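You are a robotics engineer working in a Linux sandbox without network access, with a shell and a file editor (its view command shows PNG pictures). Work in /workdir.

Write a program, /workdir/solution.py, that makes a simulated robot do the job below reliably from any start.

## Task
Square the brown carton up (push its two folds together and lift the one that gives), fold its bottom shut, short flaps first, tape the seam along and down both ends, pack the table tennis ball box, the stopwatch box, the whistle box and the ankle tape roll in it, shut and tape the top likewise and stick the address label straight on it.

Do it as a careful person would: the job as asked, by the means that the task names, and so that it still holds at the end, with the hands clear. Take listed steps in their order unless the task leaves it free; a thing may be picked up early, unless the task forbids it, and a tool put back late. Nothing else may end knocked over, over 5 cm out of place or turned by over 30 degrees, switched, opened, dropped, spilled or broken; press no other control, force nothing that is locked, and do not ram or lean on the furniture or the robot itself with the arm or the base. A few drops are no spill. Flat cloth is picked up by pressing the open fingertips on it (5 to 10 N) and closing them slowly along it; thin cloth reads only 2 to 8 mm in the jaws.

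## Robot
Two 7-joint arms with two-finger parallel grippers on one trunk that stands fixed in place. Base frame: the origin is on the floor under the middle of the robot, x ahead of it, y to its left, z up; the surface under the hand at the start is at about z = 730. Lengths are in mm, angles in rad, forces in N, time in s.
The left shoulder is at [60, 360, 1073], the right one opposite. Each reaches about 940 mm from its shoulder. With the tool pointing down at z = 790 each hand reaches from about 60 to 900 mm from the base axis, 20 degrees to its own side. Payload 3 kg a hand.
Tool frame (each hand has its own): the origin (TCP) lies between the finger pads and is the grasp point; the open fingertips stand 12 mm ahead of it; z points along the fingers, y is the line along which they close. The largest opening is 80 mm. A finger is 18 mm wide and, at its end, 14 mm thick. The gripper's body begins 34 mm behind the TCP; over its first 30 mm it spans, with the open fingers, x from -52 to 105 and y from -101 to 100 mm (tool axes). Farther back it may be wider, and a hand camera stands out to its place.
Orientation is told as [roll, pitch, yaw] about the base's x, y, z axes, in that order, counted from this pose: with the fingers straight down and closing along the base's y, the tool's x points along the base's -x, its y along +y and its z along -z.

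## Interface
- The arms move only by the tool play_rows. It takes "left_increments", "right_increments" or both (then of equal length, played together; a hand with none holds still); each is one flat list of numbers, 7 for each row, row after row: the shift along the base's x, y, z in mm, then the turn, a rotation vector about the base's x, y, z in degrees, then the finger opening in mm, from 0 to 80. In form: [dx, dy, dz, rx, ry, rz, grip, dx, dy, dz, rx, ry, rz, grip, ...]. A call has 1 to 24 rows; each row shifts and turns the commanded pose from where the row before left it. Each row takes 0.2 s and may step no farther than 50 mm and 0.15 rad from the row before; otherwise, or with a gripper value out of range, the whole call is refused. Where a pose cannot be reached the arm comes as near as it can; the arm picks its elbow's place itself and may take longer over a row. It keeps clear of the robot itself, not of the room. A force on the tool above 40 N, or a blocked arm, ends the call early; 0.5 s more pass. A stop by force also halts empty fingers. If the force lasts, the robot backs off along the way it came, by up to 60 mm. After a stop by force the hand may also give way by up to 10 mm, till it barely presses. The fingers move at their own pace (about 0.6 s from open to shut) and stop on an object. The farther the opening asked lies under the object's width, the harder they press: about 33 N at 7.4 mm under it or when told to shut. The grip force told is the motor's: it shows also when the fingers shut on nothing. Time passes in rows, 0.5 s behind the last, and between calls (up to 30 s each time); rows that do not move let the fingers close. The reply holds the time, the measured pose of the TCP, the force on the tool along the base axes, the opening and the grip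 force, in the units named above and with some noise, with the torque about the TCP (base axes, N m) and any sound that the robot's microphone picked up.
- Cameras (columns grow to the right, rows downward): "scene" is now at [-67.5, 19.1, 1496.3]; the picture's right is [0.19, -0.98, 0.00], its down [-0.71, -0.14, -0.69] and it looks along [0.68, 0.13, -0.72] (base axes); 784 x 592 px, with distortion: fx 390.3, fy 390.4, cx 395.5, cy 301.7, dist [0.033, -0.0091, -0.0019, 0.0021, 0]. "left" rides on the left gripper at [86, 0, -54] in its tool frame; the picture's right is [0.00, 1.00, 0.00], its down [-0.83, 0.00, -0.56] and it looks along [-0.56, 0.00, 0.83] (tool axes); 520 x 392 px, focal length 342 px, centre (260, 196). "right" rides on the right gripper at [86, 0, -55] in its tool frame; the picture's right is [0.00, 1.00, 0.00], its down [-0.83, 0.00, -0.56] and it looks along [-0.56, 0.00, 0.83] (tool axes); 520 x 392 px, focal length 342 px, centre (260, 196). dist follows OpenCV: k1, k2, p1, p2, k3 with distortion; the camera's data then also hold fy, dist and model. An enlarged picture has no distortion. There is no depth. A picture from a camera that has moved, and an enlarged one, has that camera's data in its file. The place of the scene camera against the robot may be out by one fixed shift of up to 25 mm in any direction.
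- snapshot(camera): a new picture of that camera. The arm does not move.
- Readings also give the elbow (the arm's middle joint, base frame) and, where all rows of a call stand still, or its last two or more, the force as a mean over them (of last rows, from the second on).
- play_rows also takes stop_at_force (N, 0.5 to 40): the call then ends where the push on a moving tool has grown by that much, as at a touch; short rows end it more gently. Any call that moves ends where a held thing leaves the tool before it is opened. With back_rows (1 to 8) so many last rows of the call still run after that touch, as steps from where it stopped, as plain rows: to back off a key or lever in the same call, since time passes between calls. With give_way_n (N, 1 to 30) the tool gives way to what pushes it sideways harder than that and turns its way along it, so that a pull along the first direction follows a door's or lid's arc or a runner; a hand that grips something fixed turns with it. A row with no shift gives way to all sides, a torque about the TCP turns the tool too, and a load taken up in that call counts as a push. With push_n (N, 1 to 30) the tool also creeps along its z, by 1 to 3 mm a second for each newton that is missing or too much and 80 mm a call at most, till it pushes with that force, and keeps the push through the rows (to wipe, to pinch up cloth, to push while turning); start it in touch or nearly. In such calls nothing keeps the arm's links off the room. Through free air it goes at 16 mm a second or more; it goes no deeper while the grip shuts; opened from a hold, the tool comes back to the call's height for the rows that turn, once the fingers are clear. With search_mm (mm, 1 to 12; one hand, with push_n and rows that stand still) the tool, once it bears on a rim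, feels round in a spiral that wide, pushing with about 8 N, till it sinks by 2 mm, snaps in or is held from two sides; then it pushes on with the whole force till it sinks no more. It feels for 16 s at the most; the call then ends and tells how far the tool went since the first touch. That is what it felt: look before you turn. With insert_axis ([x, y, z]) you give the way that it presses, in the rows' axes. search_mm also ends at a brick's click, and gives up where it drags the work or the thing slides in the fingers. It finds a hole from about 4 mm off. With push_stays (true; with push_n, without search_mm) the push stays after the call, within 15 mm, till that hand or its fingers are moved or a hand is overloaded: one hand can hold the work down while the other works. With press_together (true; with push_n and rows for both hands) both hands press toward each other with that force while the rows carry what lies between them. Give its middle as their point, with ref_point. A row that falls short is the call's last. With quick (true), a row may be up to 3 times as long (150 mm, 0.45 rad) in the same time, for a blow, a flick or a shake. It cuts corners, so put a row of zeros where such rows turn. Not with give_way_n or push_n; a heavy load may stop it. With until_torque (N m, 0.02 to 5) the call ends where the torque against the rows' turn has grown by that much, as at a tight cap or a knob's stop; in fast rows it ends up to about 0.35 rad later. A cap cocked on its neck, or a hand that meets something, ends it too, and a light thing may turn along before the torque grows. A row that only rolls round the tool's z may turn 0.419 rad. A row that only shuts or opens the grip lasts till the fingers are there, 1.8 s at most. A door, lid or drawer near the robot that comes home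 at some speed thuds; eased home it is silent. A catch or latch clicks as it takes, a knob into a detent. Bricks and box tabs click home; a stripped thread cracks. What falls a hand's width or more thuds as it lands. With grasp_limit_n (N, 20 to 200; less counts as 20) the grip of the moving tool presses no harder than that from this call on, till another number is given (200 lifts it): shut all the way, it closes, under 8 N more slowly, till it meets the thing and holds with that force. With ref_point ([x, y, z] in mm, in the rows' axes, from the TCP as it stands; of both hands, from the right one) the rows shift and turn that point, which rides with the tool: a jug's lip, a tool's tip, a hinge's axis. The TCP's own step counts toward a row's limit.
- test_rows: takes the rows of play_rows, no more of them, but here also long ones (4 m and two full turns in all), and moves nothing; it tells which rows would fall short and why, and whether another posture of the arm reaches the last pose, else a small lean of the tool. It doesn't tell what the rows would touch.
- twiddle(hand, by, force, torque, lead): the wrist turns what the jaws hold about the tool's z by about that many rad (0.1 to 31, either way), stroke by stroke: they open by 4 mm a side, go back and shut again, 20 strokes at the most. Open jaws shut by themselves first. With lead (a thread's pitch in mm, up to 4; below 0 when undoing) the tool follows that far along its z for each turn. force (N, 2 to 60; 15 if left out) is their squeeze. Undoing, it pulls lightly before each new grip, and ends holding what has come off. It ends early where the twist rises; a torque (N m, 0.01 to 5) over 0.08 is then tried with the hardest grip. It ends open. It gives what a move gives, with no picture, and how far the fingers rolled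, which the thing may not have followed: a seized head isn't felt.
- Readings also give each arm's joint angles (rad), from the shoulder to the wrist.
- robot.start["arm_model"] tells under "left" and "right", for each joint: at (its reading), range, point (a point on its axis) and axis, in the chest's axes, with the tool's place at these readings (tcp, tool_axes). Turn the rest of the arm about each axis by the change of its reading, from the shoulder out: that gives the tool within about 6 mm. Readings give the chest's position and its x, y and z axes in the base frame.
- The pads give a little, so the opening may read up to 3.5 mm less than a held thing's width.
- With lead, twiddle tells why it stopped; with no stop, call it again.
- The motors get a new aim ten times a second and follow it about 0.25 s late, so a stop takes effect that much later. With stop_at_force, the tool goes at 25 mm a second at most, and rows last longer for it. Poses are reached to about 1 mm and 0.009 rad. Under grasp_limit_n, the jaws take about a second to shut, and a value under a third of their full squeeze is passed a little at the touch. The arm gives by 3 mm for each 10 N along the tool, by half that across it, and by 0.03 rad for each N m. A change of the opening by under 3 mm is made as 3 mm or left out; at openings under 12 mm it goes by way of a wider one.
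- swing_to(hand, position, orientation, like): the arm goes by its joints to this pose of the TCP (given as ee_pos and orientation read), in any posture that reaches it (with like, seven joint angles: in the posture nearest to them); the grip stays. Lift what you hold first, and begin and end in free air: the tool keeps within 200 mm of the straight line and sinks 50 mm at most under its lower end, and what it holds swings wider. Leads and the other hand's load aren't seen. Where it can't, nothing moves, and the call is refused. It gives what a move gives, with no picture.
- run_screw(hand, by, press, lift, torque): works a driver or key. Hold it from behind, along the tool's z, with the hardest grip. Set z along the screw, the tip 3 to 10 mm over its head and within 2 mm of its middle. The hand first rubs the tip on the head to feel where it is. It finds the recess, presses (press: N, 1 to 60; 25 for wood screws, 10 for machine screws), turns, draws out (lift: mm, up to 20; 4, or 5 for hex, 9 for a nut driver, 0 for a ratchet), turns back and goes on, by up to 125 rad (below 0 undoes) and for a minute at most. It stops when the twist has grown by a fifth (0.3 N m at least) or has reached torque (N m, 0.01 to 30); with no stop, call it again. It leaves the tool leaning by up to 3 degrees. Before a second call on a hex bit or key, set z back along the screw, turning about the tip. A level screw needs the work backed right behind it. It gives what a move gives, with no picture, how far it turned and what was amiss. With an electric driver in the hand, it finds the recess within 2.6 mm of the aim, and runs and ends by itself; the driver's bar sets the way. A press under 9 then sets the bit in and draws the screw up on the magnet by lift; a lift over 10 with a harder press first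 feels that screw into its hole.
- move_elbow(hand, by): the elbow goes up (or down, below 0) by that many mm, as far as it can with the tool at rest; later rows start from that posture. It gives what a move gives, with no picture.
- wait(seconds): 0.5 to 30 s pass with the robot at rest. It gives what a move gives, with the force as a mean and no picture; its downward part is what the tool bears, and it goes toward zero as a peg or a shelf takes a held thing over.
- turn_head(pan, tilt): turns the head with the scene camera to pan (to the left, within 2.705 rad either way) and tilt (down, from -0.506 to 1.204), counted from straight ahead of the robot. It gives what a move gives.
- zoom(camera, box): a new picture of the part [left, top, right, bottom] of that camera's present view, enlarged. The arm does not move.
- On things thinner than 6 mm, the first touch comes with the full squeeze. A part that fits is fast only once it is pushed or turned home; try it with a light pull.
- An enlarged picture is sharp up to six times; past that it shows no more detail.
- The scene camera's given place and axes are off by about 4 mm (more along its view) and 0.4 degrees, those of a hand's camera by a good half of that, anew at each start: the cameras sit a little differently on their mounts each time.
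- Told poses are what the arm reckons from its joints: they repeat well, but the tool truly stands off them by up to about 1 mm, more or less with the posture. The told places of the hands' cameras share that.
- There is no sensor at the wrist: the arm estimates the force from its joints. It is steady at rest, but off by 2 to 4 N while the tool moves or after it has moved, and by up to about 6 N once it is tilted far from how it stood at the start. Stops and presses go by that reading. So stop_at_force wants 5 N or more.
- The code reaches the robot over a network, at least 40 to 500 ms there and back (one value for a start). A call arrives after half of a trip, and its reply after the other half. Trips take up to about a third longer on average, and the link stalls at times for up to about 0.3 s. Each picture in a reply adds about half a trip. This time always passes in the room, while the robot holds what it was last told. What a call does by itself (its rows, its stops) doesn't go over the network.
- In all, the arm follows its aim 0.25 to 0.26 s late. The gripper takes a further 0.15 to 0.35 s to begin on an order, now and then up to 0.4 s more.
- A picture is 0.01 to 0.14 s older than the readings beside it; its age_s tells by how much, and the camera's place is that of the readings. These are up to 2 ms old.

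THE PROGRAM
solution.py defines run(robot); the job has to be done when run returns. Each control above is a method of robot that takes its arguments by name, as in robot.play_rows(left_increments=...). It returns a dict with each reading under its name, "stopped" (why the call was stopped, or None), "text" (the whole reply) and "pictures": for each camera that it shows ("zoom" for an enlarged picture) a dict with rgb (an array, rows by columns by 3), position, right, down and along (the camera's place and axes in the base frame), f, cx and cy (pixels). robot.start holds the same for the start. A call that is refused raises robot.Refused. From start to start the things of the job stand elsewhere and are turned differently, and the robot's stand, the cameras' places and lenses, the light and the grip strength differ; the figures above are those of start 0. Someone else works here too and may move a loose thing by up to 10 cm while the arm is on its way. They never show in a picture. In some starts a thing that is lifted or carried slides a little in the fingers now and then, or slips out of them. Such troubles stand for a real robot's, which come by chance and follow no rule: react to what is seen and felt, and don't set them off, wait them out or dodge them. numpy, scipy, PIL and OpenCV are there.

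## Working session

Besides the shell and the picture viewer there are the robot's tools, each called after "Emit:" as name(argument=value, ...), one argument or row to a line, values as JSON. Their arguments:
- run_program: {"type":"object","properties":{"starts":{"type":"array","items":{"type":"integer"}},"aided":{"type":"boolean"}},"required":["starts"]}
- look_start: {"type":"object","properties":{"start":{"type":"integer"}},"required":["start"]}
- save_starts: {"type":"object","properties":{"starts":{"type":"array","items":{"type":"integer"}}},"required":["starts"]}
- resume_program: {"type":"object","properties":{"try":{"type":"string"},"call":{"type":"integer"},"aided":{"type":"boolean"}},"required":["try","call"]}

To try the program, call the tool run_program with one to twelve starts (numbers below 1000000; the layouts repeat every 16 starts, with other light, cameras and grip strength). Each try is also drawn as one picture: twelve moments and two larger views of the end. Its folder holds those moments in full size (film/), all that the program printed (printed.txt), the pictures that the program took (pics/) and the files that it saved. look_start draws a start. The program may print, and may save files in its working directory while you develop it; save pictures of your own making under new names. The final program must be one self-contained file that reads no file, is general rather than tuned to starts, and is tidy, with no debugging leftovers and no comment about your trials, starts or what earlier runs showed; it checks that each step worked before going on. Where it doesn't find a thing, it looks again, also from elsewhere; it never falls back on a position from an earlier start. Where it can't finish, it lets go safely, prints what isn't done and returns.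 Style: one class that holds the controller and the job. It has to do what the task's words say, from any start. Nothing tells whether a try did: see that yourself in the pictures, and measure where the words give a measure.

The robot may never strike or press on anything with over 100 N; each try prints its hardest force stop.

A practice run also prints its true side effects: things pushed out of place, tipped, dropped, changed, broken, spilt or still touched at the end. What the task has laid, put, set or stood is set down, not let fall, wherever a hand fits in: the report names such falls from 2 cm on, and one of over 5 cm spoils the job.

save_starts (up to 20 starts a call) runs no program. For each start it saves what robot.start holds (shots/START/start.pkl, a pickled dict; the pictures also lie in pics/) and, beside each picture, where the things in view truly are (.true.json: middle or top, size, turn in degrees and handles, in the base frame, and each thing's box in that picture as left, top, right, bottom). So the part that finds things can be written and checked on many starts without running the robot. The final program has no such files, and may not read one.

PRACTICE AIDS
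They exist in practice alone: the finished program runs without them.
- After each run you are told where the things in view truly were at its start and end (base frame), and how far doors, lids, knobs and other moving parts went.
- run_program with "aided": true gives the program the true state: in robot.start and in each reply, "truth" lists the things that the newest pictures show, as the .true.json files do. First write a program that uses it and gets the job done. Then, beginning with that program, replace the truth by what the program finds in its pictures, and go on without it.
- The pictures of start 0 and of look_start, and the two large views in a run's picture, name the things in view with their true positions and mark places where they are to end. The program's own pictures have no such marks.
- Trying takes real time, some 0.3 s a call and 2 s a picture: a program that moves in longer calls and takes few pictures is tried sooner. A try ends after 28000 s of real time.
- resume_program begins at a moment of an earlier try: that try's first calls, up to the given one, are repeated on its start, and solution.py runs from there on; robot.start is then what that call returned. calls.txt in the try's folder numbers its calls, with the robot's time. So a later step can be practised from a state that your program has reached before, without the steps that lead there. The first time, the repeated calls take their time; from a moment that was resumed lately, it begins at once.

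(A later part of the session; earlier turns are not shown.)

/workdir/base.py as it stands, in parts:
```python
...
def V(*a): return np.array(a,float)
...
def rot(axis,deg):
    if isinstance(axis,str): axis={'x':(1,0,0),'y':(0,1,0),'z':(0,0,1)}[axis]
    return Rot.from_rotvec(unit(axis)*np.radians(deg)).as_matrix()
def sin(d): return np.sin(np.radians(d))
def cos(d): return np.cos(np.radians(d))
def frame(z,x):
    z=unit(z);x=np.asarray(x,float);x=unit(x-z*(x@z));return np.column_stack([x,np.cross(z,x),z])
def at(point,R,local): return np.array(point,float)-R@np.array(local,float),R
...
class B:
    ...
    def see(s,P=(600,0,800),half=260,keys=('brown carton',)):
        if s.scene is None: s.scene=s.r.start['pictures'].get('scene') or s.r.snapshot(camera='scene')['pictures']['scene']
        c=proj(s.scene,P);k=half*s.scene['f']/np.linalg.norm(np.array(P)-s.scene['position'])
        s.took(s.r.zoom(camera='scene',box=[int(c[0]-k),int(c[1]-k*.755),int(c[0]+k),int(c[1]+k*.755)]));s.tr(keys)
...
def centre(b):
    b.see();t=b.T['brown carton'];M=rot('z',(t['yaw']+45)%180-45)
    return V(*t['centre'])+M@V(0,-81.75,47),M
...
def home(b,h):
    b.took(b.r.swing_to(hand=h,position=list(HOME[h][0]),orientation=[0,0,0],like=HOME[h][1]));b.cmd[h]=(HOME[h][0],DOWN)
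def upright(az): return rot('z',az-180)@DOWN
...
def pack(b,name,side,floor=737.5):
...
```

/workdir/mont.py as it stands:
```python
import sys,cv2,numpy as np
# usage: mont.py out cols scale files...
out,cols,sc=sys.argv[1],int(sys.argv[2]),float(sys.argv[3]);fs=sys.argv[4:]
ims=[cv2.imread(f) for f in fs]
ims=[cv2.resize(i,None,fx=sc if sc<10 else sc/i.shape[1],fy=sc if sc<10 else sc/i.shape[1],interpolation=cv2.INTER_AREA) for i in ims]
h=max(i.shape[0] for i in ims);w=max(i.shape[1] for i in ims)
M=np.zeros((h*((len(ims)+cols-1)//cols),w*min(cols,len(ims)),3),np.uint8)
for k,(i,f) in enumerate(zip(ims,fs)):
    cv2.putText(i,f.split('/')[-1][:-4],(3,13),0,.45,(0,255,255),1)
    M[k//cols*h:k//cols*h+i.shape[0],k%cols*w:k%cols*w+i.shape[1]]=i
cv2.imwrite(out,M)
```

```bash
cd /workdir && cat base.py && cat o.sh
```

```text
import json, pickle, time
import numpy as np, cv2
from scipy.spatial.transform import Rotation as Rot
def print(*a): open('out.txt','a').write(' '.join(map(str,a))+'\n')
DOWN=np.diag([-1.,1.,-1.])
HANDS=('left','right')
def V(*a): return np.array(a,float)
def unit(v):
    v=np.asarray(v,float);return v/np.linalg.norm(v)
def rot(axis,deg):
    if isinstance(axis,str): axis={'x':(1,0,0),'y':(0,1,0),'z':(0,0,1)}[axis]
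    return Rot.from_rotvec(unit(axis)*np.radians(deg)).as_matrix()
def sin(d): return np.sin(np.radians(d))
def cos(d): return np.cos(np.radians(d))
def frame(z,x):
    z=unit(z);x=np.asarray(x,float);x=unit(x-z*(x@z));return np.column_stack([x,np.cross(z,x),z])
def at(point,R,local): return np.array(point,float)-R@np.array(local,float),R
CAMP=np.array([86,0,-54.5]);CAMA=unit([-.562,0,.827])
def campose(target,along,right,dist):
    along=unit(along);right=unit(np.array(right)-along*(along@np.array(right,float)))
    Rc=np.column_stack([right,np.cross(along,right),along])
    Rt=np.column_stack([[0,1,0],np.cross(CAMA,[0,1,0]),CAMA])
    R=Rc@Rt.T
    return np.array(target)-along*dist-R@CAMP,R
def proj(p,P):
    d=np.asarray(P,float)-np.array(p['position'])
    z=d@np.array(p['along']);x=d@np.array(p['right'])/z;y=d@np.array(p['down'])/z
    return np.stack([p['f']*x+p['cx'],p['f']*y+p['cy']],-1)
SH={'brown carton ':'','brown carton':'C',' bottom flap':'B',' top flap':'T',' wall':'W','front':'f','back':'b','left':'l','right':'r'}
class B:
    def __init__(s,robot):
        s.r=robot;s.last=robot.start;s.T={};s.cmd={};s.t0=time.time();s.scene=None
        s.g={h:(0. if robot.start[h+'_finger_force']>8 else float(np.clip(robot.start[h+'_gripper_width'],0,80))) for h in HANDS}
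        for h in HANDS:s.sync(h)
        s.took(robot.start)
        try:
            f=open('/workdir/cmds.pkl','rb');best=2.
            while 1:
                key,cmd,g=pickle.load(f);d=np.abs(key-s.key()).max()
                if d<=best:best=d;s.cmd=cmd;s.g=g
        except (EOFError,OSError): pass
    def key(s): return np.r_[s.last['t'],s.pos('left'),s.pos('right')]
    def took(s,r):
        for t in r.get('truth') or []: s.T[t['name']]=t
        if 'left_ee_pos' in r: s.last=r
        pickle.dump({k:v for k,v in r.items() if k!='pictures'},open('log.pkl','ab'))
        s.res=r;return r
    def pos(s,h): return np.array(s.last[h+'_ee_pos'],float)
    def R(s,h): return Rot.from_euler('xyz',s.last[h+'_orientation']).as_matrix()@DOWN
    def F(s,h): return np.array(s.last[h+'_force'],float)
    def sync(s,h): s.cmd[h]=(s.pos(h),s.R(h))
    def go(s,left=None,right=None,v=40,w=8,hold=0,quiet=False,**kw):
        paths={h:(p if isinstance(p,list) else [p]) for h,p in (('left',left),('right',right)) if p is not None}
        N=max(len(p) for p in paths.values());rows={h:[] for h in paths}
        for k in range(N):
            seg={}
            for h,p in paths.items():
                q=p[min(k,len(p)-1)];p0,R0=s.cmd[h]
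                p1=p0 if q[0] is None else np.array(q[0],float);R1=R0 if len(q)<2 or q[1] is None else q[1]
                if len(q)>2:s.g[h]=float(q[2])
                seg[h]=(p1-p0,np.degrees(Rot.from_matrix(R1@R0.T).as_rotvec()));s.cmd[h]=(p1,R1)
            n=int(max(1,*[np.ceil(max(np.linalg.norm(d)/v,np.linalg.norm(o)/w)-1e-6) for d,o in seg.values()]))
            for h,(d,o) in seg.items(): rows[h]+=[[*(d/n),*(o/n),s.g[h]]]*n
        for h in rows: rows[h]+=[[0]*6+[s.g[h]]]*hold
        n=len(next(iter(rows.values())));want=dict(s.cmd)
        for i in range(0,n,24):
            s.took(s.r.play_rows(**{h+'_increments':[float(x) for r in rows[h][i:i+24] for x in r] for h in rows},**kw))
            extra=[l for l in s.last['text'].split('\n') if not l.startswith(('t:','left_','right_','chest','head','left joints','right joints','truth','stops so far'))]
            if extra: print('   !',' | '.join(extra)[:300])
            if s.last['stopped'] or 'out of reach' in s.last['text']:
                for h in rows:s.sync(h)
                if 'stop_at_force' not in kw: s.see();raise Exception('stopped')
                break
        for h in rows:
            p,R=want[h];e=s.pos(h)-p;a=np.degrees(Rot.from_matrix(R@s.R(h).T).magnitude())
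            if not quiet or np.linalg.norm(e)>4 or a>2: print(h[0].upper(),p.round(0),'e',e.round(1),round(a,1),'F',s.last[h+'_force'],'w',s.last[h+'_gripper_width'],*(('ey',round(s.last[h+'_elbow'][1]),np.round(s.last[h+'_joint angles'],1)) if v>20 else ()))
        pickle.dump((s.key(),s.cmd,s.g),open('/workdir/cmds.pkl','ab'))
        return not s.last['stopped']
    def tr(s,keys=('brown carton',)):
        o=[]
        for t in s.res.get('truth') or []:
            if any(k in t['name'] for k in keys) and 'inside' not in t['name']:
                n=t['name']
                for a,b in SH.items(): n=n.replace(a,b)
                if 'now' in t and (n in('bW','rW') or abs(t['now'])<2.5 or abs(t['now']-90)<.6): continue
                o.append(f"{n}={t['now']:.0f}" if 'now' in t else f"{n}@{[int(x) for x in t.get('centre',t.get('top'))]}y{t.get('yaw')}t{t.get('tilt')}")
        print('   T',s.last['t'],' '.join(sorted(o)))
    def see(s,P=(600,0,800),half=260,keys=('brown carton',)):
        if s.scene is None: s.scene=s.r.start['pictures'].get('scene') or s.r.snapshot(camera='scene')['pictures']['scene']
        c=proj(s.scene,P);k=half*s.scene['f']/np.linalg.norm(np.array(P)-s.scene['position'])
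        s.took(s.r.zoom(camera='scene',box=[int(c[0]-k),int(c[1]-k*.755),int(c[0]+k),int(c[1]+k*.755)]));s.tr(keys)
    def snap(s,h): s.took(s.r.snapshot(camera=h));return s.res['pictures'][h]
def presspose(side,P,roll,tau,pre,g):
    """side +1 left; P point on the wall; roll: camera direction about +y from up; tau>0: camera side nearer the wall"""
    n=V(0,-side,0);cd=rot('y',roll)@V(0,0,1)
    R=frame(n*cos(tau)-cd*sin(tau),cd);e=8*np.sign(tau)
    return (*at(P+cd*e+n*pre,R,[e,0,11.5]),g)
def flip(b,c0,c1,off,rolls,taus,lift,g,lean=0):
    """c0,c1 carton centres; off contact offset from centre at the start"""
    def both(s,pre,up=0):
        a=(rolls[1]-rolls[0])*s;c=c0+(c1-c0)*s+rot('y',a)@off+V(0,lean*(1-s),up)
        return [presspose(k,c+V(0,113.5*k,0),rolls[0]+a,taus[0]+(taus[1]-taus[0])*s,pre,g) for k in (1,-1)]
    def go(*a,**k):
        ps=[both(*x) for x in a];b.go(left=[p[0] for p in ps],right=[p[1] for p in ps],**k);b.tr()
    go((0,-25,60));go((0,-15));go((0,5),v=6);b.see()
    go(*[(s,5,lift(s)) for s in np.linspace(0,.5,6)],v=20);b.see()
    go(*[(s,5,lift(s)) for s in np.linspace(.6,1,5)],v=20)
    go((1,5,0),v=8);b.see()
    go((1,-20,0),v=8);go((1,-30,100));b.see()


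def align(b,c0,yaw0,c1,yaw1=0):
    def both(s,z):
        M=rot('z',(yaw1-yaw0)*(s-.5));c=c0+(c1-c0)*s
        return [(V(*c,752+z-k)+M@V(0,k*134,0),DOWN,0) for k in (1,-1)]
    def go(ps,**k): b.go(left=[p[0] for p in ps],right=[p[1] for p in ps],**k)
    go([both(0,100),both(0,15)],quiet=True);go([both(0,-4)],v=8)
    go([both(s,-4) for s in np.linspace(0,1,8)],v=15);go([both(1,100)]);b.see(keys=('carton',))
def square(b,X0=615,Y0=-20,X=620,Y=-20):
    G=26;OFF=-20
    def hands(A,C,pre,tl,tr,M=np.eye(3)):
        d=unit(C-A)
        RL=M@frame([0,-sin(tl),-cos(tl)],[0,1,-1]);RR=M@frame([0,sin(tr),-cos(tr)],[0,-1,-1])
        return (*at(A+d*pre,RL,[-9,0,11]),G),(*at(C-d*pre,RR,[-9,0,11]),G)
    def pose(al,be,pre,tl,tr,dz=0):
        A=V(0,220*cos(al),220*sin(al));C=V(0,-160*cos(be),160*sin(be));o=V(X0+OFF,Y0-(A[1]+C[1])/2,733.7+dz)
        return hands(A+o,C+o,pre,tl,tr)
    def go(ps,**k):
        b.go(left=[p[0] for p in ps],right=[p[1] for p in ps],**k);b.tr(('left wall',))
        if b.last['left_elbow'][1]>420:b.took(b.r.move_elbow(hand='left',by=100))
    go([pose(0,2,-6,6,6,150),pose(0,2,-6,6,6,15)],quiet=True)
    go([pose(0,2,-6,6,6),pose(0,2,8,6,6),pose(0,5,10,6,6),pose(0,10,11,6,6)],v=5)
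    go([pose(*x) for x in ((0,20,9,6,12),(0,30,7,6,20),(0,40,6,6,25),(3,48,5,10,30),(8,56,4,20,35),(14,64,4,32,42))],v=10)
    go([pose(al,be,3,t,t) for al,be,t in ((19,71,42),(24,76,50),(30,81,56),(38,85,60),(46.6,88.4,64))],v=12)
    def rolled(a,z,pre=4,t=75,th=135):
        M=rot('y',a);c=V(X0+OFF+(X-X0-OFF)*a/90,Y,730+z);h=V(0,110*sin(th),-80-110*cos(th))
        return hands(c+M@h,c-M@h,pre,t,t,M)
    go([rolled(a,12+163.5*cos(a)+150.5*sin(a),t=64+a/6) for a in range(0,46,9)],v=20);b.see()
    go([rolled(a,12+163.5*cos(a)+150.5*sin(a),t=64+a/6) for a in range(54,91,9)]+[rolled(90,151,t=79)],v=15);b.see()
    for th in (125,115,105,95,85):
        go([rolled(90,151,0,79,th)],v=10)
    go([rolled(90,151,-8,79,85)],v=10);b.see()
    b.go(left=(b.cmd['left'][0]+[0,15,150],),right=(b.cmd['right'][0]+[-10,-15,150],));b.see()
Z=V(0,0,1)
def flapframe(b,name,end='bottom'):
    opp={'left':'right','right':'left','front':'back','back':'front'}[name]
    t=b.T[f'brown carton {name} {end} flap'];o=b.T[f'brown carton {opp} {end} flap']
    P=V(*t['pivot']);a=V(*t['axis']);a[2]=0;a=unit(a);n=np.cross(Z,a)
    if n@(V(*o['pivot'])-P)<0:n=-n
    return P,n,np.cross(Z,n)

def centre(b):
    b.see();t=b.T['brown carton'];M=rot('z',(t['yaw']+45)%180-45)
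    return V(*t['centre'])+M@V(0,-81.75,47),M
def run(robot):
    import traceback
    b=B(robot)
    try: main(b)
    except Exception: print(traceback.format_exc()[-400:])
HOME={'left':(V(450,330,1080),[-0.1,-0.45,0.15,2.5,0.05,1.1,0]),'right':(V(450,-330,1080),[-0.1,-0.45,0.15,2.5,0.05,1.1,0])}
def home(b,h):
    b.took(b.r.swing_to(hand=h,position=list(HOME[h][0]),orientation=[0,0,0],like=HOME[h][1]));b.cmd[h]=(HOME[h][0],DOWN)
def upright(az): return rot('z',az-180)@DOWN
def turn(b,c1,yaw1=15):
    c,M=centre(b);yaw0=np.degrees(np.arctan2(M[1,0],M[0,0]))
    sh=(V(*b.T['brown carton']['centre'])-c)@M[:,0]
    def both(s,up,g):
        T=rot('z',yaw0+(yaw1-yaw0)*s);o=c+(V(*c1,c[2])-c)*s
        return [(o+T@V(k*(70+sh*(1-s)),k*81.8,72+up),T@upright(90-90*k),g) for k in (1,-1)]
    def go(ps,**k): b.go(left=[p[0] for p in ps],right=[p[1] for p in ps],**k)
    go([both(0,70,36),both(0,0,36)]);go([both(0,0,0)],hold=3,grasp_limit_n=20,quiet=True)
    go([both(s,5,0) for s in np.linspace(0,1,12)]+[both(1,0,0)],v=21)
    go([both(1,0,24)],hold=2,quiet=True);go([both(1,70,24)],quiet=True);b.see()
def shut(b):
    home(b,'left')
    for k in (-1,1):
        c,M=centre(b);R=M@rot('x',15)@upright(90)
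        def arc(f,r=80,pre=3,e=0): return (*at(c+M@V(k*(110-r*sin(f)-e),-12,r*cos(f)-pre),R,[-9,0,12]),0)
        b.go(right=[arc(0,150),arc(0,88)])
        b.go(right=[arc(f,pre=3-f/20) for f in range(0,91,5)]+[arc(f,67,-1.5,13) for f in range(95,131,5)],v=10);b.see()
        b.go(right=[arc(f,67,-1.5,13) for f in (120,110,100)]+[arc(90,85,-20),arc(90,100,-120)],v=20,quiet=True)
    c,M=centre(b);R=M@rot('x',20)@upright(90)
    b.go(right=[(*at(c+M@V(0,-15,90),R,[-9,0,12]),80)],hold=2,quiet=True)
    b.go(right=[at(c+M@V(0,-15,0),R,[-9,0,12])],v=10)
def longs(b):
    c,M=centre(b);R=b.cmd['right'][1]
    RL=M@rot('x',-22)@rot('y',-22)@upright(90)
    def arc(f,r=80,pre=3): return (*at(c+M@V(-92,81.5-r*sin(f),4+r*cos(f)-pre),RL,[0,40,12]),80)
    b.go(left=[arc(0,140),arc(0,88)])
    b.go(left=[arc(f,pre=3-f/20) for f in range(0,51,5)],v=10);b.see()
    b.go(right=[at(c+M@V(10,-25,130),R,[-9,0,12]),(c+M@V(40,-130,170),R,0)],v=20);b.see()
    b.go(left=[arc(f,pre=3-f/20) for f in range(55,96,5)],v=10);b.see()
    b.go(left=[arc(f,pre=-3) for f in range(80,30,-10)]+[arc(30,pre=-70)],v=20);home(b,'left');home(b,'right')
    c,M=centre(b);R=M@upright(-90)
    def arc(f,r=80,pre=3): return at(c+M@V(0,-81.5+r*sin(f),4+r*cos(f)-pre),R,[0,0,12])
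    b.go(right=[arc(0,130),arc(0,88)])
    b.go(right=[arc(f,pre=3-f/20) for f in range(0,96,5)],v=10);b.see()
    b.go(right=[arc(f,pre=-3) for f in range(80,30,-10)]+[arc(30,pre=-70)],v=20);home(b,'right');b.see()
def probe(b,h,poses):
    p0,R0=b.cmd[h];rows=[]
    for p,R,*g in poses:
        rows+=[*(p-p0),*np.degrees(Rot.from_matrix(R@R0.T).as_rotvec()),g[0] if g else b.g[h]];p0,R0=p,R
    return b.r.test_rows(**{h+'_increments':[float(x) for x in rows]})['text']
np.set_printoptions(suppress=True)
def holdlong(b):
    c,M=centre(b);R=M@rot('z',-20)@rot('y',-25)@DOWN;r=66
    def at_(f,pre=0): return (*at(c+M@V(-82,0,4+r*cos(f)+3.5*sin(f)-pre),R,[9,0,12]),min(80,2*(80-r*sin(f)+3.5*cos(f))/cos(20)))
    b.go(left=[at_(40,-60),at_(40,-10)],hold=1)
    b.go(left=[at_(f,(f-40)/10) for f in np.linspace(40,90,17)]+[at_(90,10)],v=10);b.see()
def gunpose(c,M,x,z,e): return at(c+M@V(x,0,z),M@frame([0,1,0],[-cos(e),0,sin(e)]),[-183,-34,0])
def gunstate(b):
    g=b.T['red tape gun'];R=b.R('right');p=b.pos('right');h=R.T@(V(*g['handles'][0])-p);m=R.T@(V(*g['centre'])-p)
    print('     gun',(h-[50,0,0]).round(),(m-[-43,17,0]).round(),'Tq',b.last['right_torque'],[t for t in b.res['truth'] if 'tape' in t['name'] and 'gun' not in t['name'] and 'ankle' not in t['name']])
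def flip(b,c1,yaw1=15):
    c,M=centre(b);c0=c-Z*47;c1=V(*c1,784.5);off=V(0,0,12)
    def both(s,pre,up=0):
        T=rot('y',180*s);o=c0+(c1-c0)*s+Z*up;cd=T@-Z;tau=-28+66*s;e=8*np.clip(tau/3,-1,1);out=[]
        for k in (1,-1):
            n=V(0,-k,0);out.append((*at(o+M@(T@off+n*(pre-83.5)+cd*e),M@frame(n*cos(tau)-cd*sin(tau),cd),[e,0,11.5]),70))
        return out
    def go(ps,**k): b.go(left=[p[0] for p in ps],right=[p[1] for p in ps],**k)
    def lift(s):
        a=180*s;need=730+12+113.5*abs(sin(a))+max(131*cos(a),-54.5*cos(a));return max(need-(c0+(c1-c0)*s)[2],10)
    b.go(left=(c+M@V(0,230,120),M@upright(90)),right=(c+M@V(0,-230,120),M@upright(-90)))
    go([both(0,-30,60),both(0,-15)]);go([both(0,5)],v=6)
    for s in np.linspace(0,.5,7): go([both(s,5,lift(s)+5)],v=20);b.see()
    go([both(s,5,lift(s)) for s in np.linspace(.5,1,12)],v=21);b.see()
    go([both(1,5,0)],v=6);go([both(1,-20,0)],v=8,quiet=True);go([both(1,-50,60),both(1,-60,200)],quiet=True);b.see()
def pack(b,name,side,floor=737.5):
    b.see((590,320,760),keys=(name,));t=b.T[name];w,h=t['size'][1:];az=(t['yaw']-45)%180+45
    if 'roll' in name: az=140
    Rp=rot('z',az-90)@rot('x',15)@upright(90);P=V(*t['centre'][:2],740+h-7)
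    b.go(left=[(P+Z*100,Rp,w+18),(P+Z*30,)],quiet=True);b.go(left=(P,),v=15,quiet=True);b.go(left=(P,None,0),hold=3,grasp_limit_n=20)
    c,M=centre(b);c[2]=0;R=M@rot('x',15)@upright(90)
    def here(x,z,R=R): return c+M@V(x,-6,z),R
    z=floor+h-7;x=5*side
    b.go(left=[(V(*P[:2],990),),here(x*0,990)])
    b.go(left=[here(0,850),here(x,z+10)],v=15);b.go(left=here(x,z),v=5);b.see(keys=(name,'carton'))
    b.go(left=(*here(x,z),w+10),hold=2,quiet=True)
    if side:
        Rd=M@rot('y',4*side)@rot('x',15)@upright(90)
        b.go(left=[here(x,z+30),(*here(-10*side,z+30,Rd),0)],hold=3,v=15,quiet=True)
        b.go(left=here(-10*side,z+19.5,Rd),v=5)
        b.go(left=[(*here((-10+g/8)*side,z+19.5+g/40,Rd),g) for g in range(16,81,8)],hold=1,v=10);b.see(keys=(name,'carton'))
        b.go(left=[here(0,z+32),(*here(0,z+32),10)],hold=2,quiet=True);b.go(left=here(0,772),v=10)
        b.go(left=[(*here(x*g/80,772),g) for g in range(20,81,10)],hold=1,v=10)
    b.go(left=here(0,960),v=25,quiet=True);b.snap('left');b.tr((name,));b.see(keys=(name,'carton'))
#!/bin/bash
# usage: o.sh [n last zooms] [cols] [width]
d=$(ls -d runs/* | tail -1); echo $d $(tail -1 $d/calls.txt); cut -c1-170 $d/out.txt
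python3 mont.py v/m.png ${2:-2} ${3:-500} $(ls $d/pics/*zoom.png | tail -${1:-4})
```

```bash
cd /workdir; ls; ls runs
```

```text
base.py
cmds.pkl
geo.py
k2.py
kin.py
ktest.py
mont.py
o.sh
pics
runs
shots
solution.py
start0
t1.py
top.py
v
002_start0
003_start0
004_start1
005_start1
006_start1
007_start1
008_start1
009_start1
010_start1
011_start1
012_start1
013_start1
014_start1
015_start1
016_start1
017_start1
018_start1
019_start1
020_start1
021_start1
022_start1
023_start1
024_start1
025_start1
026_start1
027_start1
028_start1
```

```bash
cd /workdir && cat base.py > solution.py && cat >> solution.py <<'EOF'
def main(b):
    c,M=centre(b);c0=c-Z*47;c1=V(c[0],c[1],784.5);off=V(0,0,-28)
    def both(s,pre,up=0,p1=15):
        T=rot('y',180*s);o=c0+(c1-c0)*s+Z*up;cd=T@-Z;tau=-15+(15+p1)*s;e=8*np.clip(tau/3,-1,1);out=[]
        for k in (1,-1):
            n=V(0,-k,0);out.append((*at(o+M@(T@off+n*(pre-83.5)+cd*e),M@frame(n*cos(tau)-cd*sin(tau),cd),[e,0,11.5]),70))
        return out
    def go(ps,**k): b.go(left=[p[0] for p in ps],right=[p[1] for p in ps],**k)
    def lift(s):
        a=180*s;need=730+12+113.5*abs(sin(a))+max(131*cos(a),-54.5*cos(a));return max(need-(c0+(c1-c0)*s)[2],10)
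    b.go(left=(c+M@V(0,230,120),M@upright(90)),right=(c+M@V(0,-230,120),M@upright(-90)),quiet=True)
    go([both(0,-30,90),both(0,-12,60),both(0,-12)]);go([both(0,5)],v=6);b.see()
    go([both(0,5,12)],v=6);b.see()
    go([both(s,5,lift(s)) for s in np.linspace(0,.5,12)],v=21);b.see()
    go([both(s,5,lift(s)) for s in np.linspace(.5,1,12)],v=21);b.see()
    for p in (18,21,24,27,30,35):
        go([both(1,5,12,p)],v=6,quiet=True);b.see()
    go([both(1,5,0,35)],v=6);go([both(1,-20,0,35)],v=8,quiet=True);go([both(1,-50,60,35),both(1,-60,200,35)],quiet=True);b.see()
    home(b,'left');home(b,'right');b.see()
EOF
```

```text
(no output)
```

Emit:
resume_program(
  try="025_start1",
  call=126,
  aided=true,
)

```text
start 1: the program ran to its end; ended at 249 s after 31 calls; force stops 0; side effects: none; picture: runs/029_start1/film.png
truly, at the start (base frame, mm): brown carton middle [658.0, 55.0, 732.0], turned -90.0 degrees; table tennis ball box middle [514.0, 314.0, 761.0], turned 95.0 degrees; brown carton inside top [613.0, 55.0, 813.0], turned -90.0 degrees; stopwatch box middle [590.0, 366.0, 755.0], turned 95.0 degrees; whistle box middle [595.0, 256.0, 754.0], turned 95.0 degrees; ankle tape roll middle [666.0, 293.0, 759.0], turned 95.0 degrees; address label middle [797.0, 295.0, 805.0], turned -90.0 degrees; gear board middle [589.0, 321.0, 735.0], turned 95.0 degrees; brown carton back bottom flap middle [567.0, -105.0, 741.0], turned to 0.0 degrees (shut 90.0, open 0.0); brown carton right bottom flap middle [571.0, -135.0, 735.0], turned to -0.0 degrees (shut 90.0, open 0.0); brown carton back wall middle [658.0, -105.0, 741.0], turned to 178.0 degrees (shut 90.0, open 0.0); brown carton front bottom flap middle [567.0, 55.0, 732.0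], turned to 0.0 degrees (shut 90.0, open 0.0); brown carton left bottom flap middle [571.0, 85.0, 738.0], turned to 0.0 degrees (shut 90.0, open 0.0); brown carton back top flap middle [749.0, -105.0, 741.0], turned to 0.0 degrees (shut 90.0, open 0.0); brown carton left wall middle [658.0, 85.0, 738.0], turned to 2.0 degrees (shut 90.0, open 0.0); red tape gun middle [661.0, -335.0, 769.0], turned 0.0 degrees
truly, at the end (base frame, mm): brown carton middle [568.0, 57.0, 782.0], turned 14.0 degrees; table tennis ball box middle [514.0, 314.0, 761.0], turned 95.0 degrees; stopwatch box middle [590.0, 366.0, 755.0], turned 95.0 degrees; whistle box middle [595.0, 256.0, 754.0], turned 95.0 degrees; ankle tape roll middle [666.0, 293.0, 759.0], turned 95.0 degrees; address label middle [797.0, 295.0, 805.0], turned -90.0 degrees; brown carton back top flap middle [607.0, -101.0, 874.0], turned to 0.8 degrees (shut 90.0, open 0.0); brown carton left top flap middle [479.0, -49.0, 870.0], turned to 0.0 degrees (shut 90.0, open 0.0); brown carton front top flap middle [568.0, 57.0, 874.0], turned to 0.9 degrees (shut 90.0, open 0.0); gear board middle [589.0, 321.0, 735.0], turned 95.0 degrees; red tape gun middle [661.0, -335.0, 769.0], turned 0.0 degrees; brown carton back wall middle [607.0, -102.0, 782.0], turned to 89.8 degrees (shut 90.0, open 0.0); tape gun board middle [668.0, -340.0, 735.0], turned -90.0 degrees; brown carton left wall middle [479.0, -49.0, 782.0], turned to 90.2 degrees (shut 90.0, open 0.0)
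truly, parts that move: brown carton back bottom flap turns from 90 (shut) to 0 (open) degrees: 0 at the start, 0 to 90.3 on the way, 90.2 at the end; brown carton right bottom flap turns from 90 (shut) to 0 (open) degrees: -0 at the start, -0 to 90 on the way, 89.9 at the end; brown carton back wall turns from 90 (shut) to 0 (open) degrees: 178 at the start, 89.8 to 178 on the way, 89.8 at the end; brown carton front bottom flap turns from 90 (shut) to 0 (open) degrees: 0 at the start, 0 to 90.3 on the way, 90.2 at the end; brown carton left bottom flap turns from 90 (shut) to 0 (open) degrees: 0 at the start, 0 to 90 on the way, 89.9 at the end; brown carton back top flap turns from 90 (shut) to 0 (open) degrees: 0 at the start, 0 to 0.8 on the way, 0.8 at the end; brown carton left wall turns from 90 (shut) to 0 (open) degrees: 2 at the start, 2 to 90.2 on the way, 90.2 at the end; brown carton right wall turns from 90 (shut) to 0 (open) degrees: 90.2 at the start, 90.2 to 90.2 on the way, 90.2 at the end
```

```bash
cd /workdir && ./o.sh 12 4 400
```

```text
runs/029_start1 157 248.9 s zoom
   T 211.0 C@[570, 57, 861]y-166.0t90
L [563.  83. 836.] e [-0.1  0.5 -0.5] 0.6 F [0.7, -2.3, 1.2] w 69.7 ey 316 [ 0.2  0.6  0.1  2.2  1.9  1.1 -2.8]
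R [ 616. -128.  836.] e [-1.1  0.7 -0.4] 0.3 F [2.0, -0.5, 0.4] w 70.0 ey -393 [-0.2  0.8  0.3  1.8  1.1  1.3 -2.5]
L [568.  67. 836.] e [-0.3  6.3 -0.3] 0.3 F [-4.2, 9.8, 2.9] w 69.7
R [ 612. -111.  836.] e [ 1.9 -6.3 -0.4] 0.4 F [5.3, -13.4, -0.4] w 70.0
   T 219.5 C@[571, 57, 861]y-166.0t90
L [568.  67. 848.] e [-0.3  6.7 -2.3] 0.3 F [-2.9, 8.5, -3.1] w 69.7
R [ 612. -111.  848.] e [ 1.9 -6.  -1.2] 0.5 F [4.7, -11.9, -1.6] w 70.0
   T 220.9 C@[570, 58, 872]y-166.0t90
L [541.  58. 856.] e [-0.6  6.3 -1.5] 0.3 F [-4.4, 8.2, -0.5] w 69.7 ey 340 [ 0.   0.6  0.2  2.3  2.   1.3 -1.4]
R [ 584. -116.  856.] e [ 1.1 -5.9 -0.6] 0.4 F [5.5, -13.3, 0.3] w 70.0 ey -393 [-0.2  0.8  0.3  1.9  1.3  1.5 -1.1]
   T 226.3 C@[572, 58, 854]y156.0t90
L [568.  67. 828.] e [-0.5  5.8 -1.5] 0.5 F [-3.2, 7.7, -0.3] w 70.0 ey 345 [-0.   0.6  0.3  2.2  1.9  1.   0.3]
R [ 612. -111.  828.] e [ 2.1 -6.6 -0.5] 0.5 F [5.0, -12.7, -0.1] w 70.0 ey -359 [-0.   0.8  0.2  1.8  1.2  1.3  0.6]
   T 231.8 C@[571, 57, 794]y14.0t90
L [568.  67. 828.] e [ 0.1  7.  -0.3] 0.5 F [-2.3, 5.8, -0.8] w 69.7
R [ 612. -112.  828.] e [ 1.9 -5.4  1.1] 0.3 F [4.7, -12.6, 0.5] w 70.0
   T 232.9 C@[568, 57, 782]y14.0t90
L [567.  67. 829.] e [ 0.2  6.6 -1.3] 0.6 F [-2.1, 5.9, -0.1] w 69.7
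R [ 612. -112.  829.] e [ 2.3 -5.9  1. ] 0.2 F [4.8, -12.7, 2.5] w 70.0
   T 233.9 C@[568, 57, 782]y14.0t90
L [567.  67. 830.] e [-0.2  6.8 -1.4] 0.6 F [-3.6, 6.9, -2.4] w 69.7
R [ 612. -112.  830.] e [ 1.8 -5.7  1. ] 0.3 F [4.1, -12.4, 1.7] w 70.0
   T 235.0 C@[568, 57, 783]y14.0t90
L [567.  67. 831.] e [ 0.3  6.  -0.8] 0.6 F [-2.4, 6.7, -2.0] w 69.7
R [ 612. -112.  831.] e [ 2.1 -5.9  1. ] 0.2 F [4.4, -13.7, 0.9] w 70.0
   T 236.3 C@[568, 56, 782]y14.0t90
L [567.  67. 831.] e [-0.3  6.6 -1.3] 0.7 F [-1.6, 5.8, -3.3] w 69.7
R [ 612. -112.  831.] e [ 1.6 -5.7  1.1] 0.1 F [3.6, -11.0, 1.0] w 70.0
   T 237.5 C@[568, 57, 782]y14.0t90
L [567.  67. 833.] e [ 0.5  6.1 -0.6] 0.6 F [-3.9, 6.6, -1.9] w 69.7
R [ 612. -112.  833.] e [ 2.1 -6.   1.1] 0.4 F [4.6, -12.0, 1.8] w 70.0
   T 238.6 C@[568, 57, 782]y14.0t90
L [567.  67. 821.] e [-0.2  6.1 -0.6] 0.5 F [-3.8, 7.8, 0.6] w 69.7
R [ 612. -112.  821.] e [ 3.  -6.1 12.3] 0.5 F [-1.1, -14.4, 28.6] w 70.0
   T 243.8 C@[568, 57, 782]y14.0t90
   T 248.8 C@[568, 57, 782]y14.0t90
```

View /workdir/v/m.png

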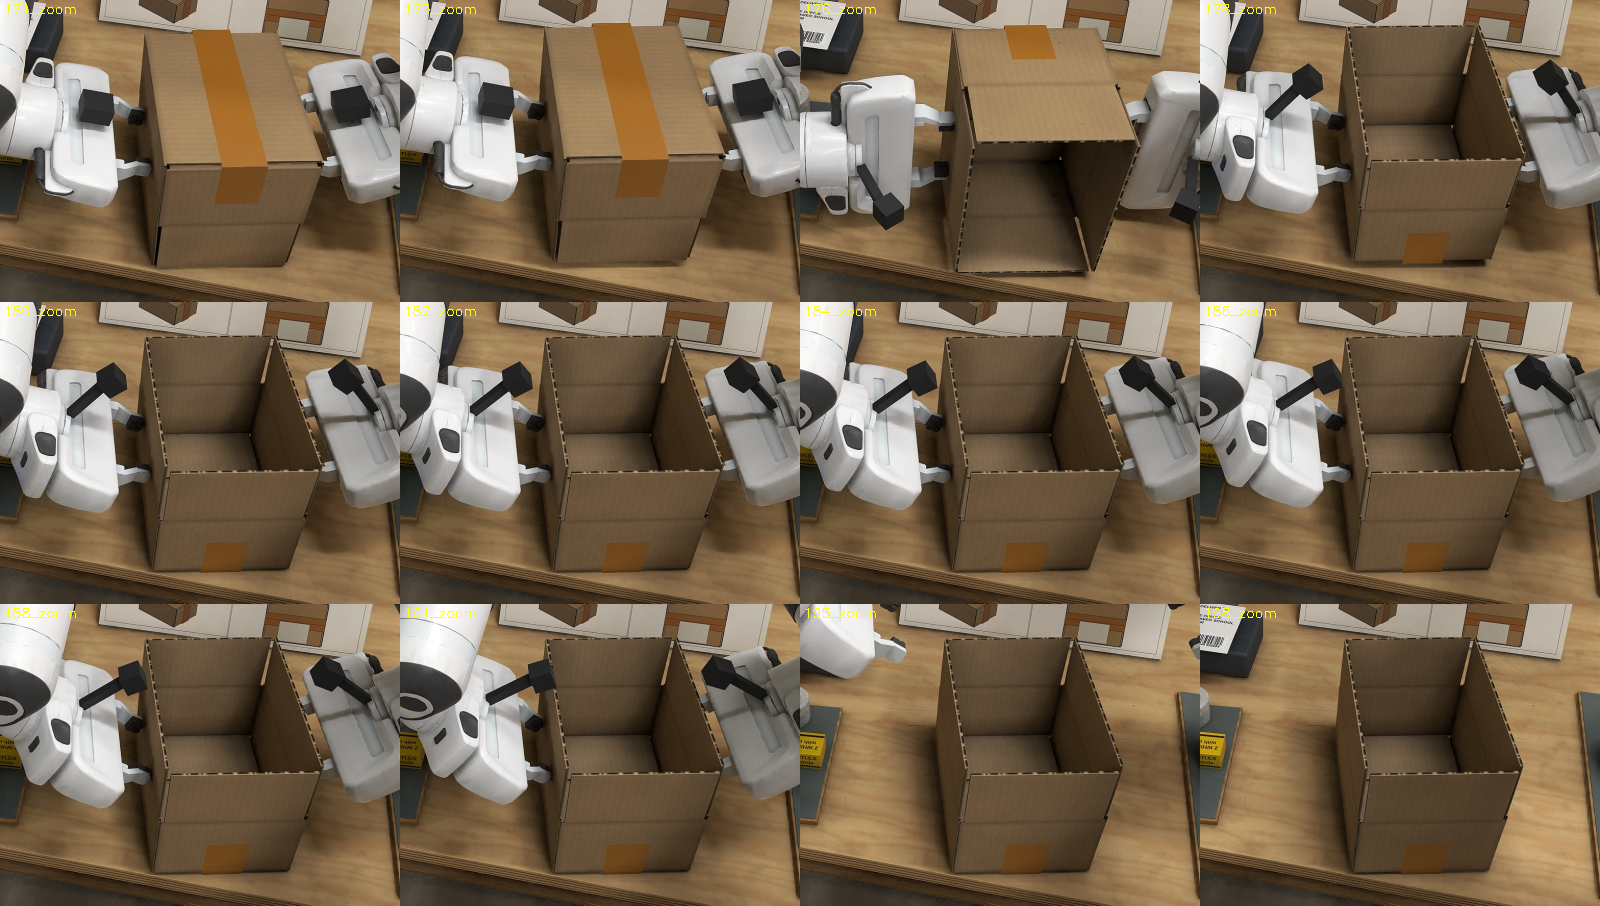

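```bash
cd /workdir
cat base.py > solution.py && cat >> solution.py <<'EOF'
def main(b):
    pack(b,'table tennis ball box',1)
    pack(b,'ankle tape roll',-1)
    pack(b,'stopwatch box',0,733.5)
    pack(b,'whistle box',0,763.5)
    home(b,'left');b.see()
EOF
```

```text
(no output)
```

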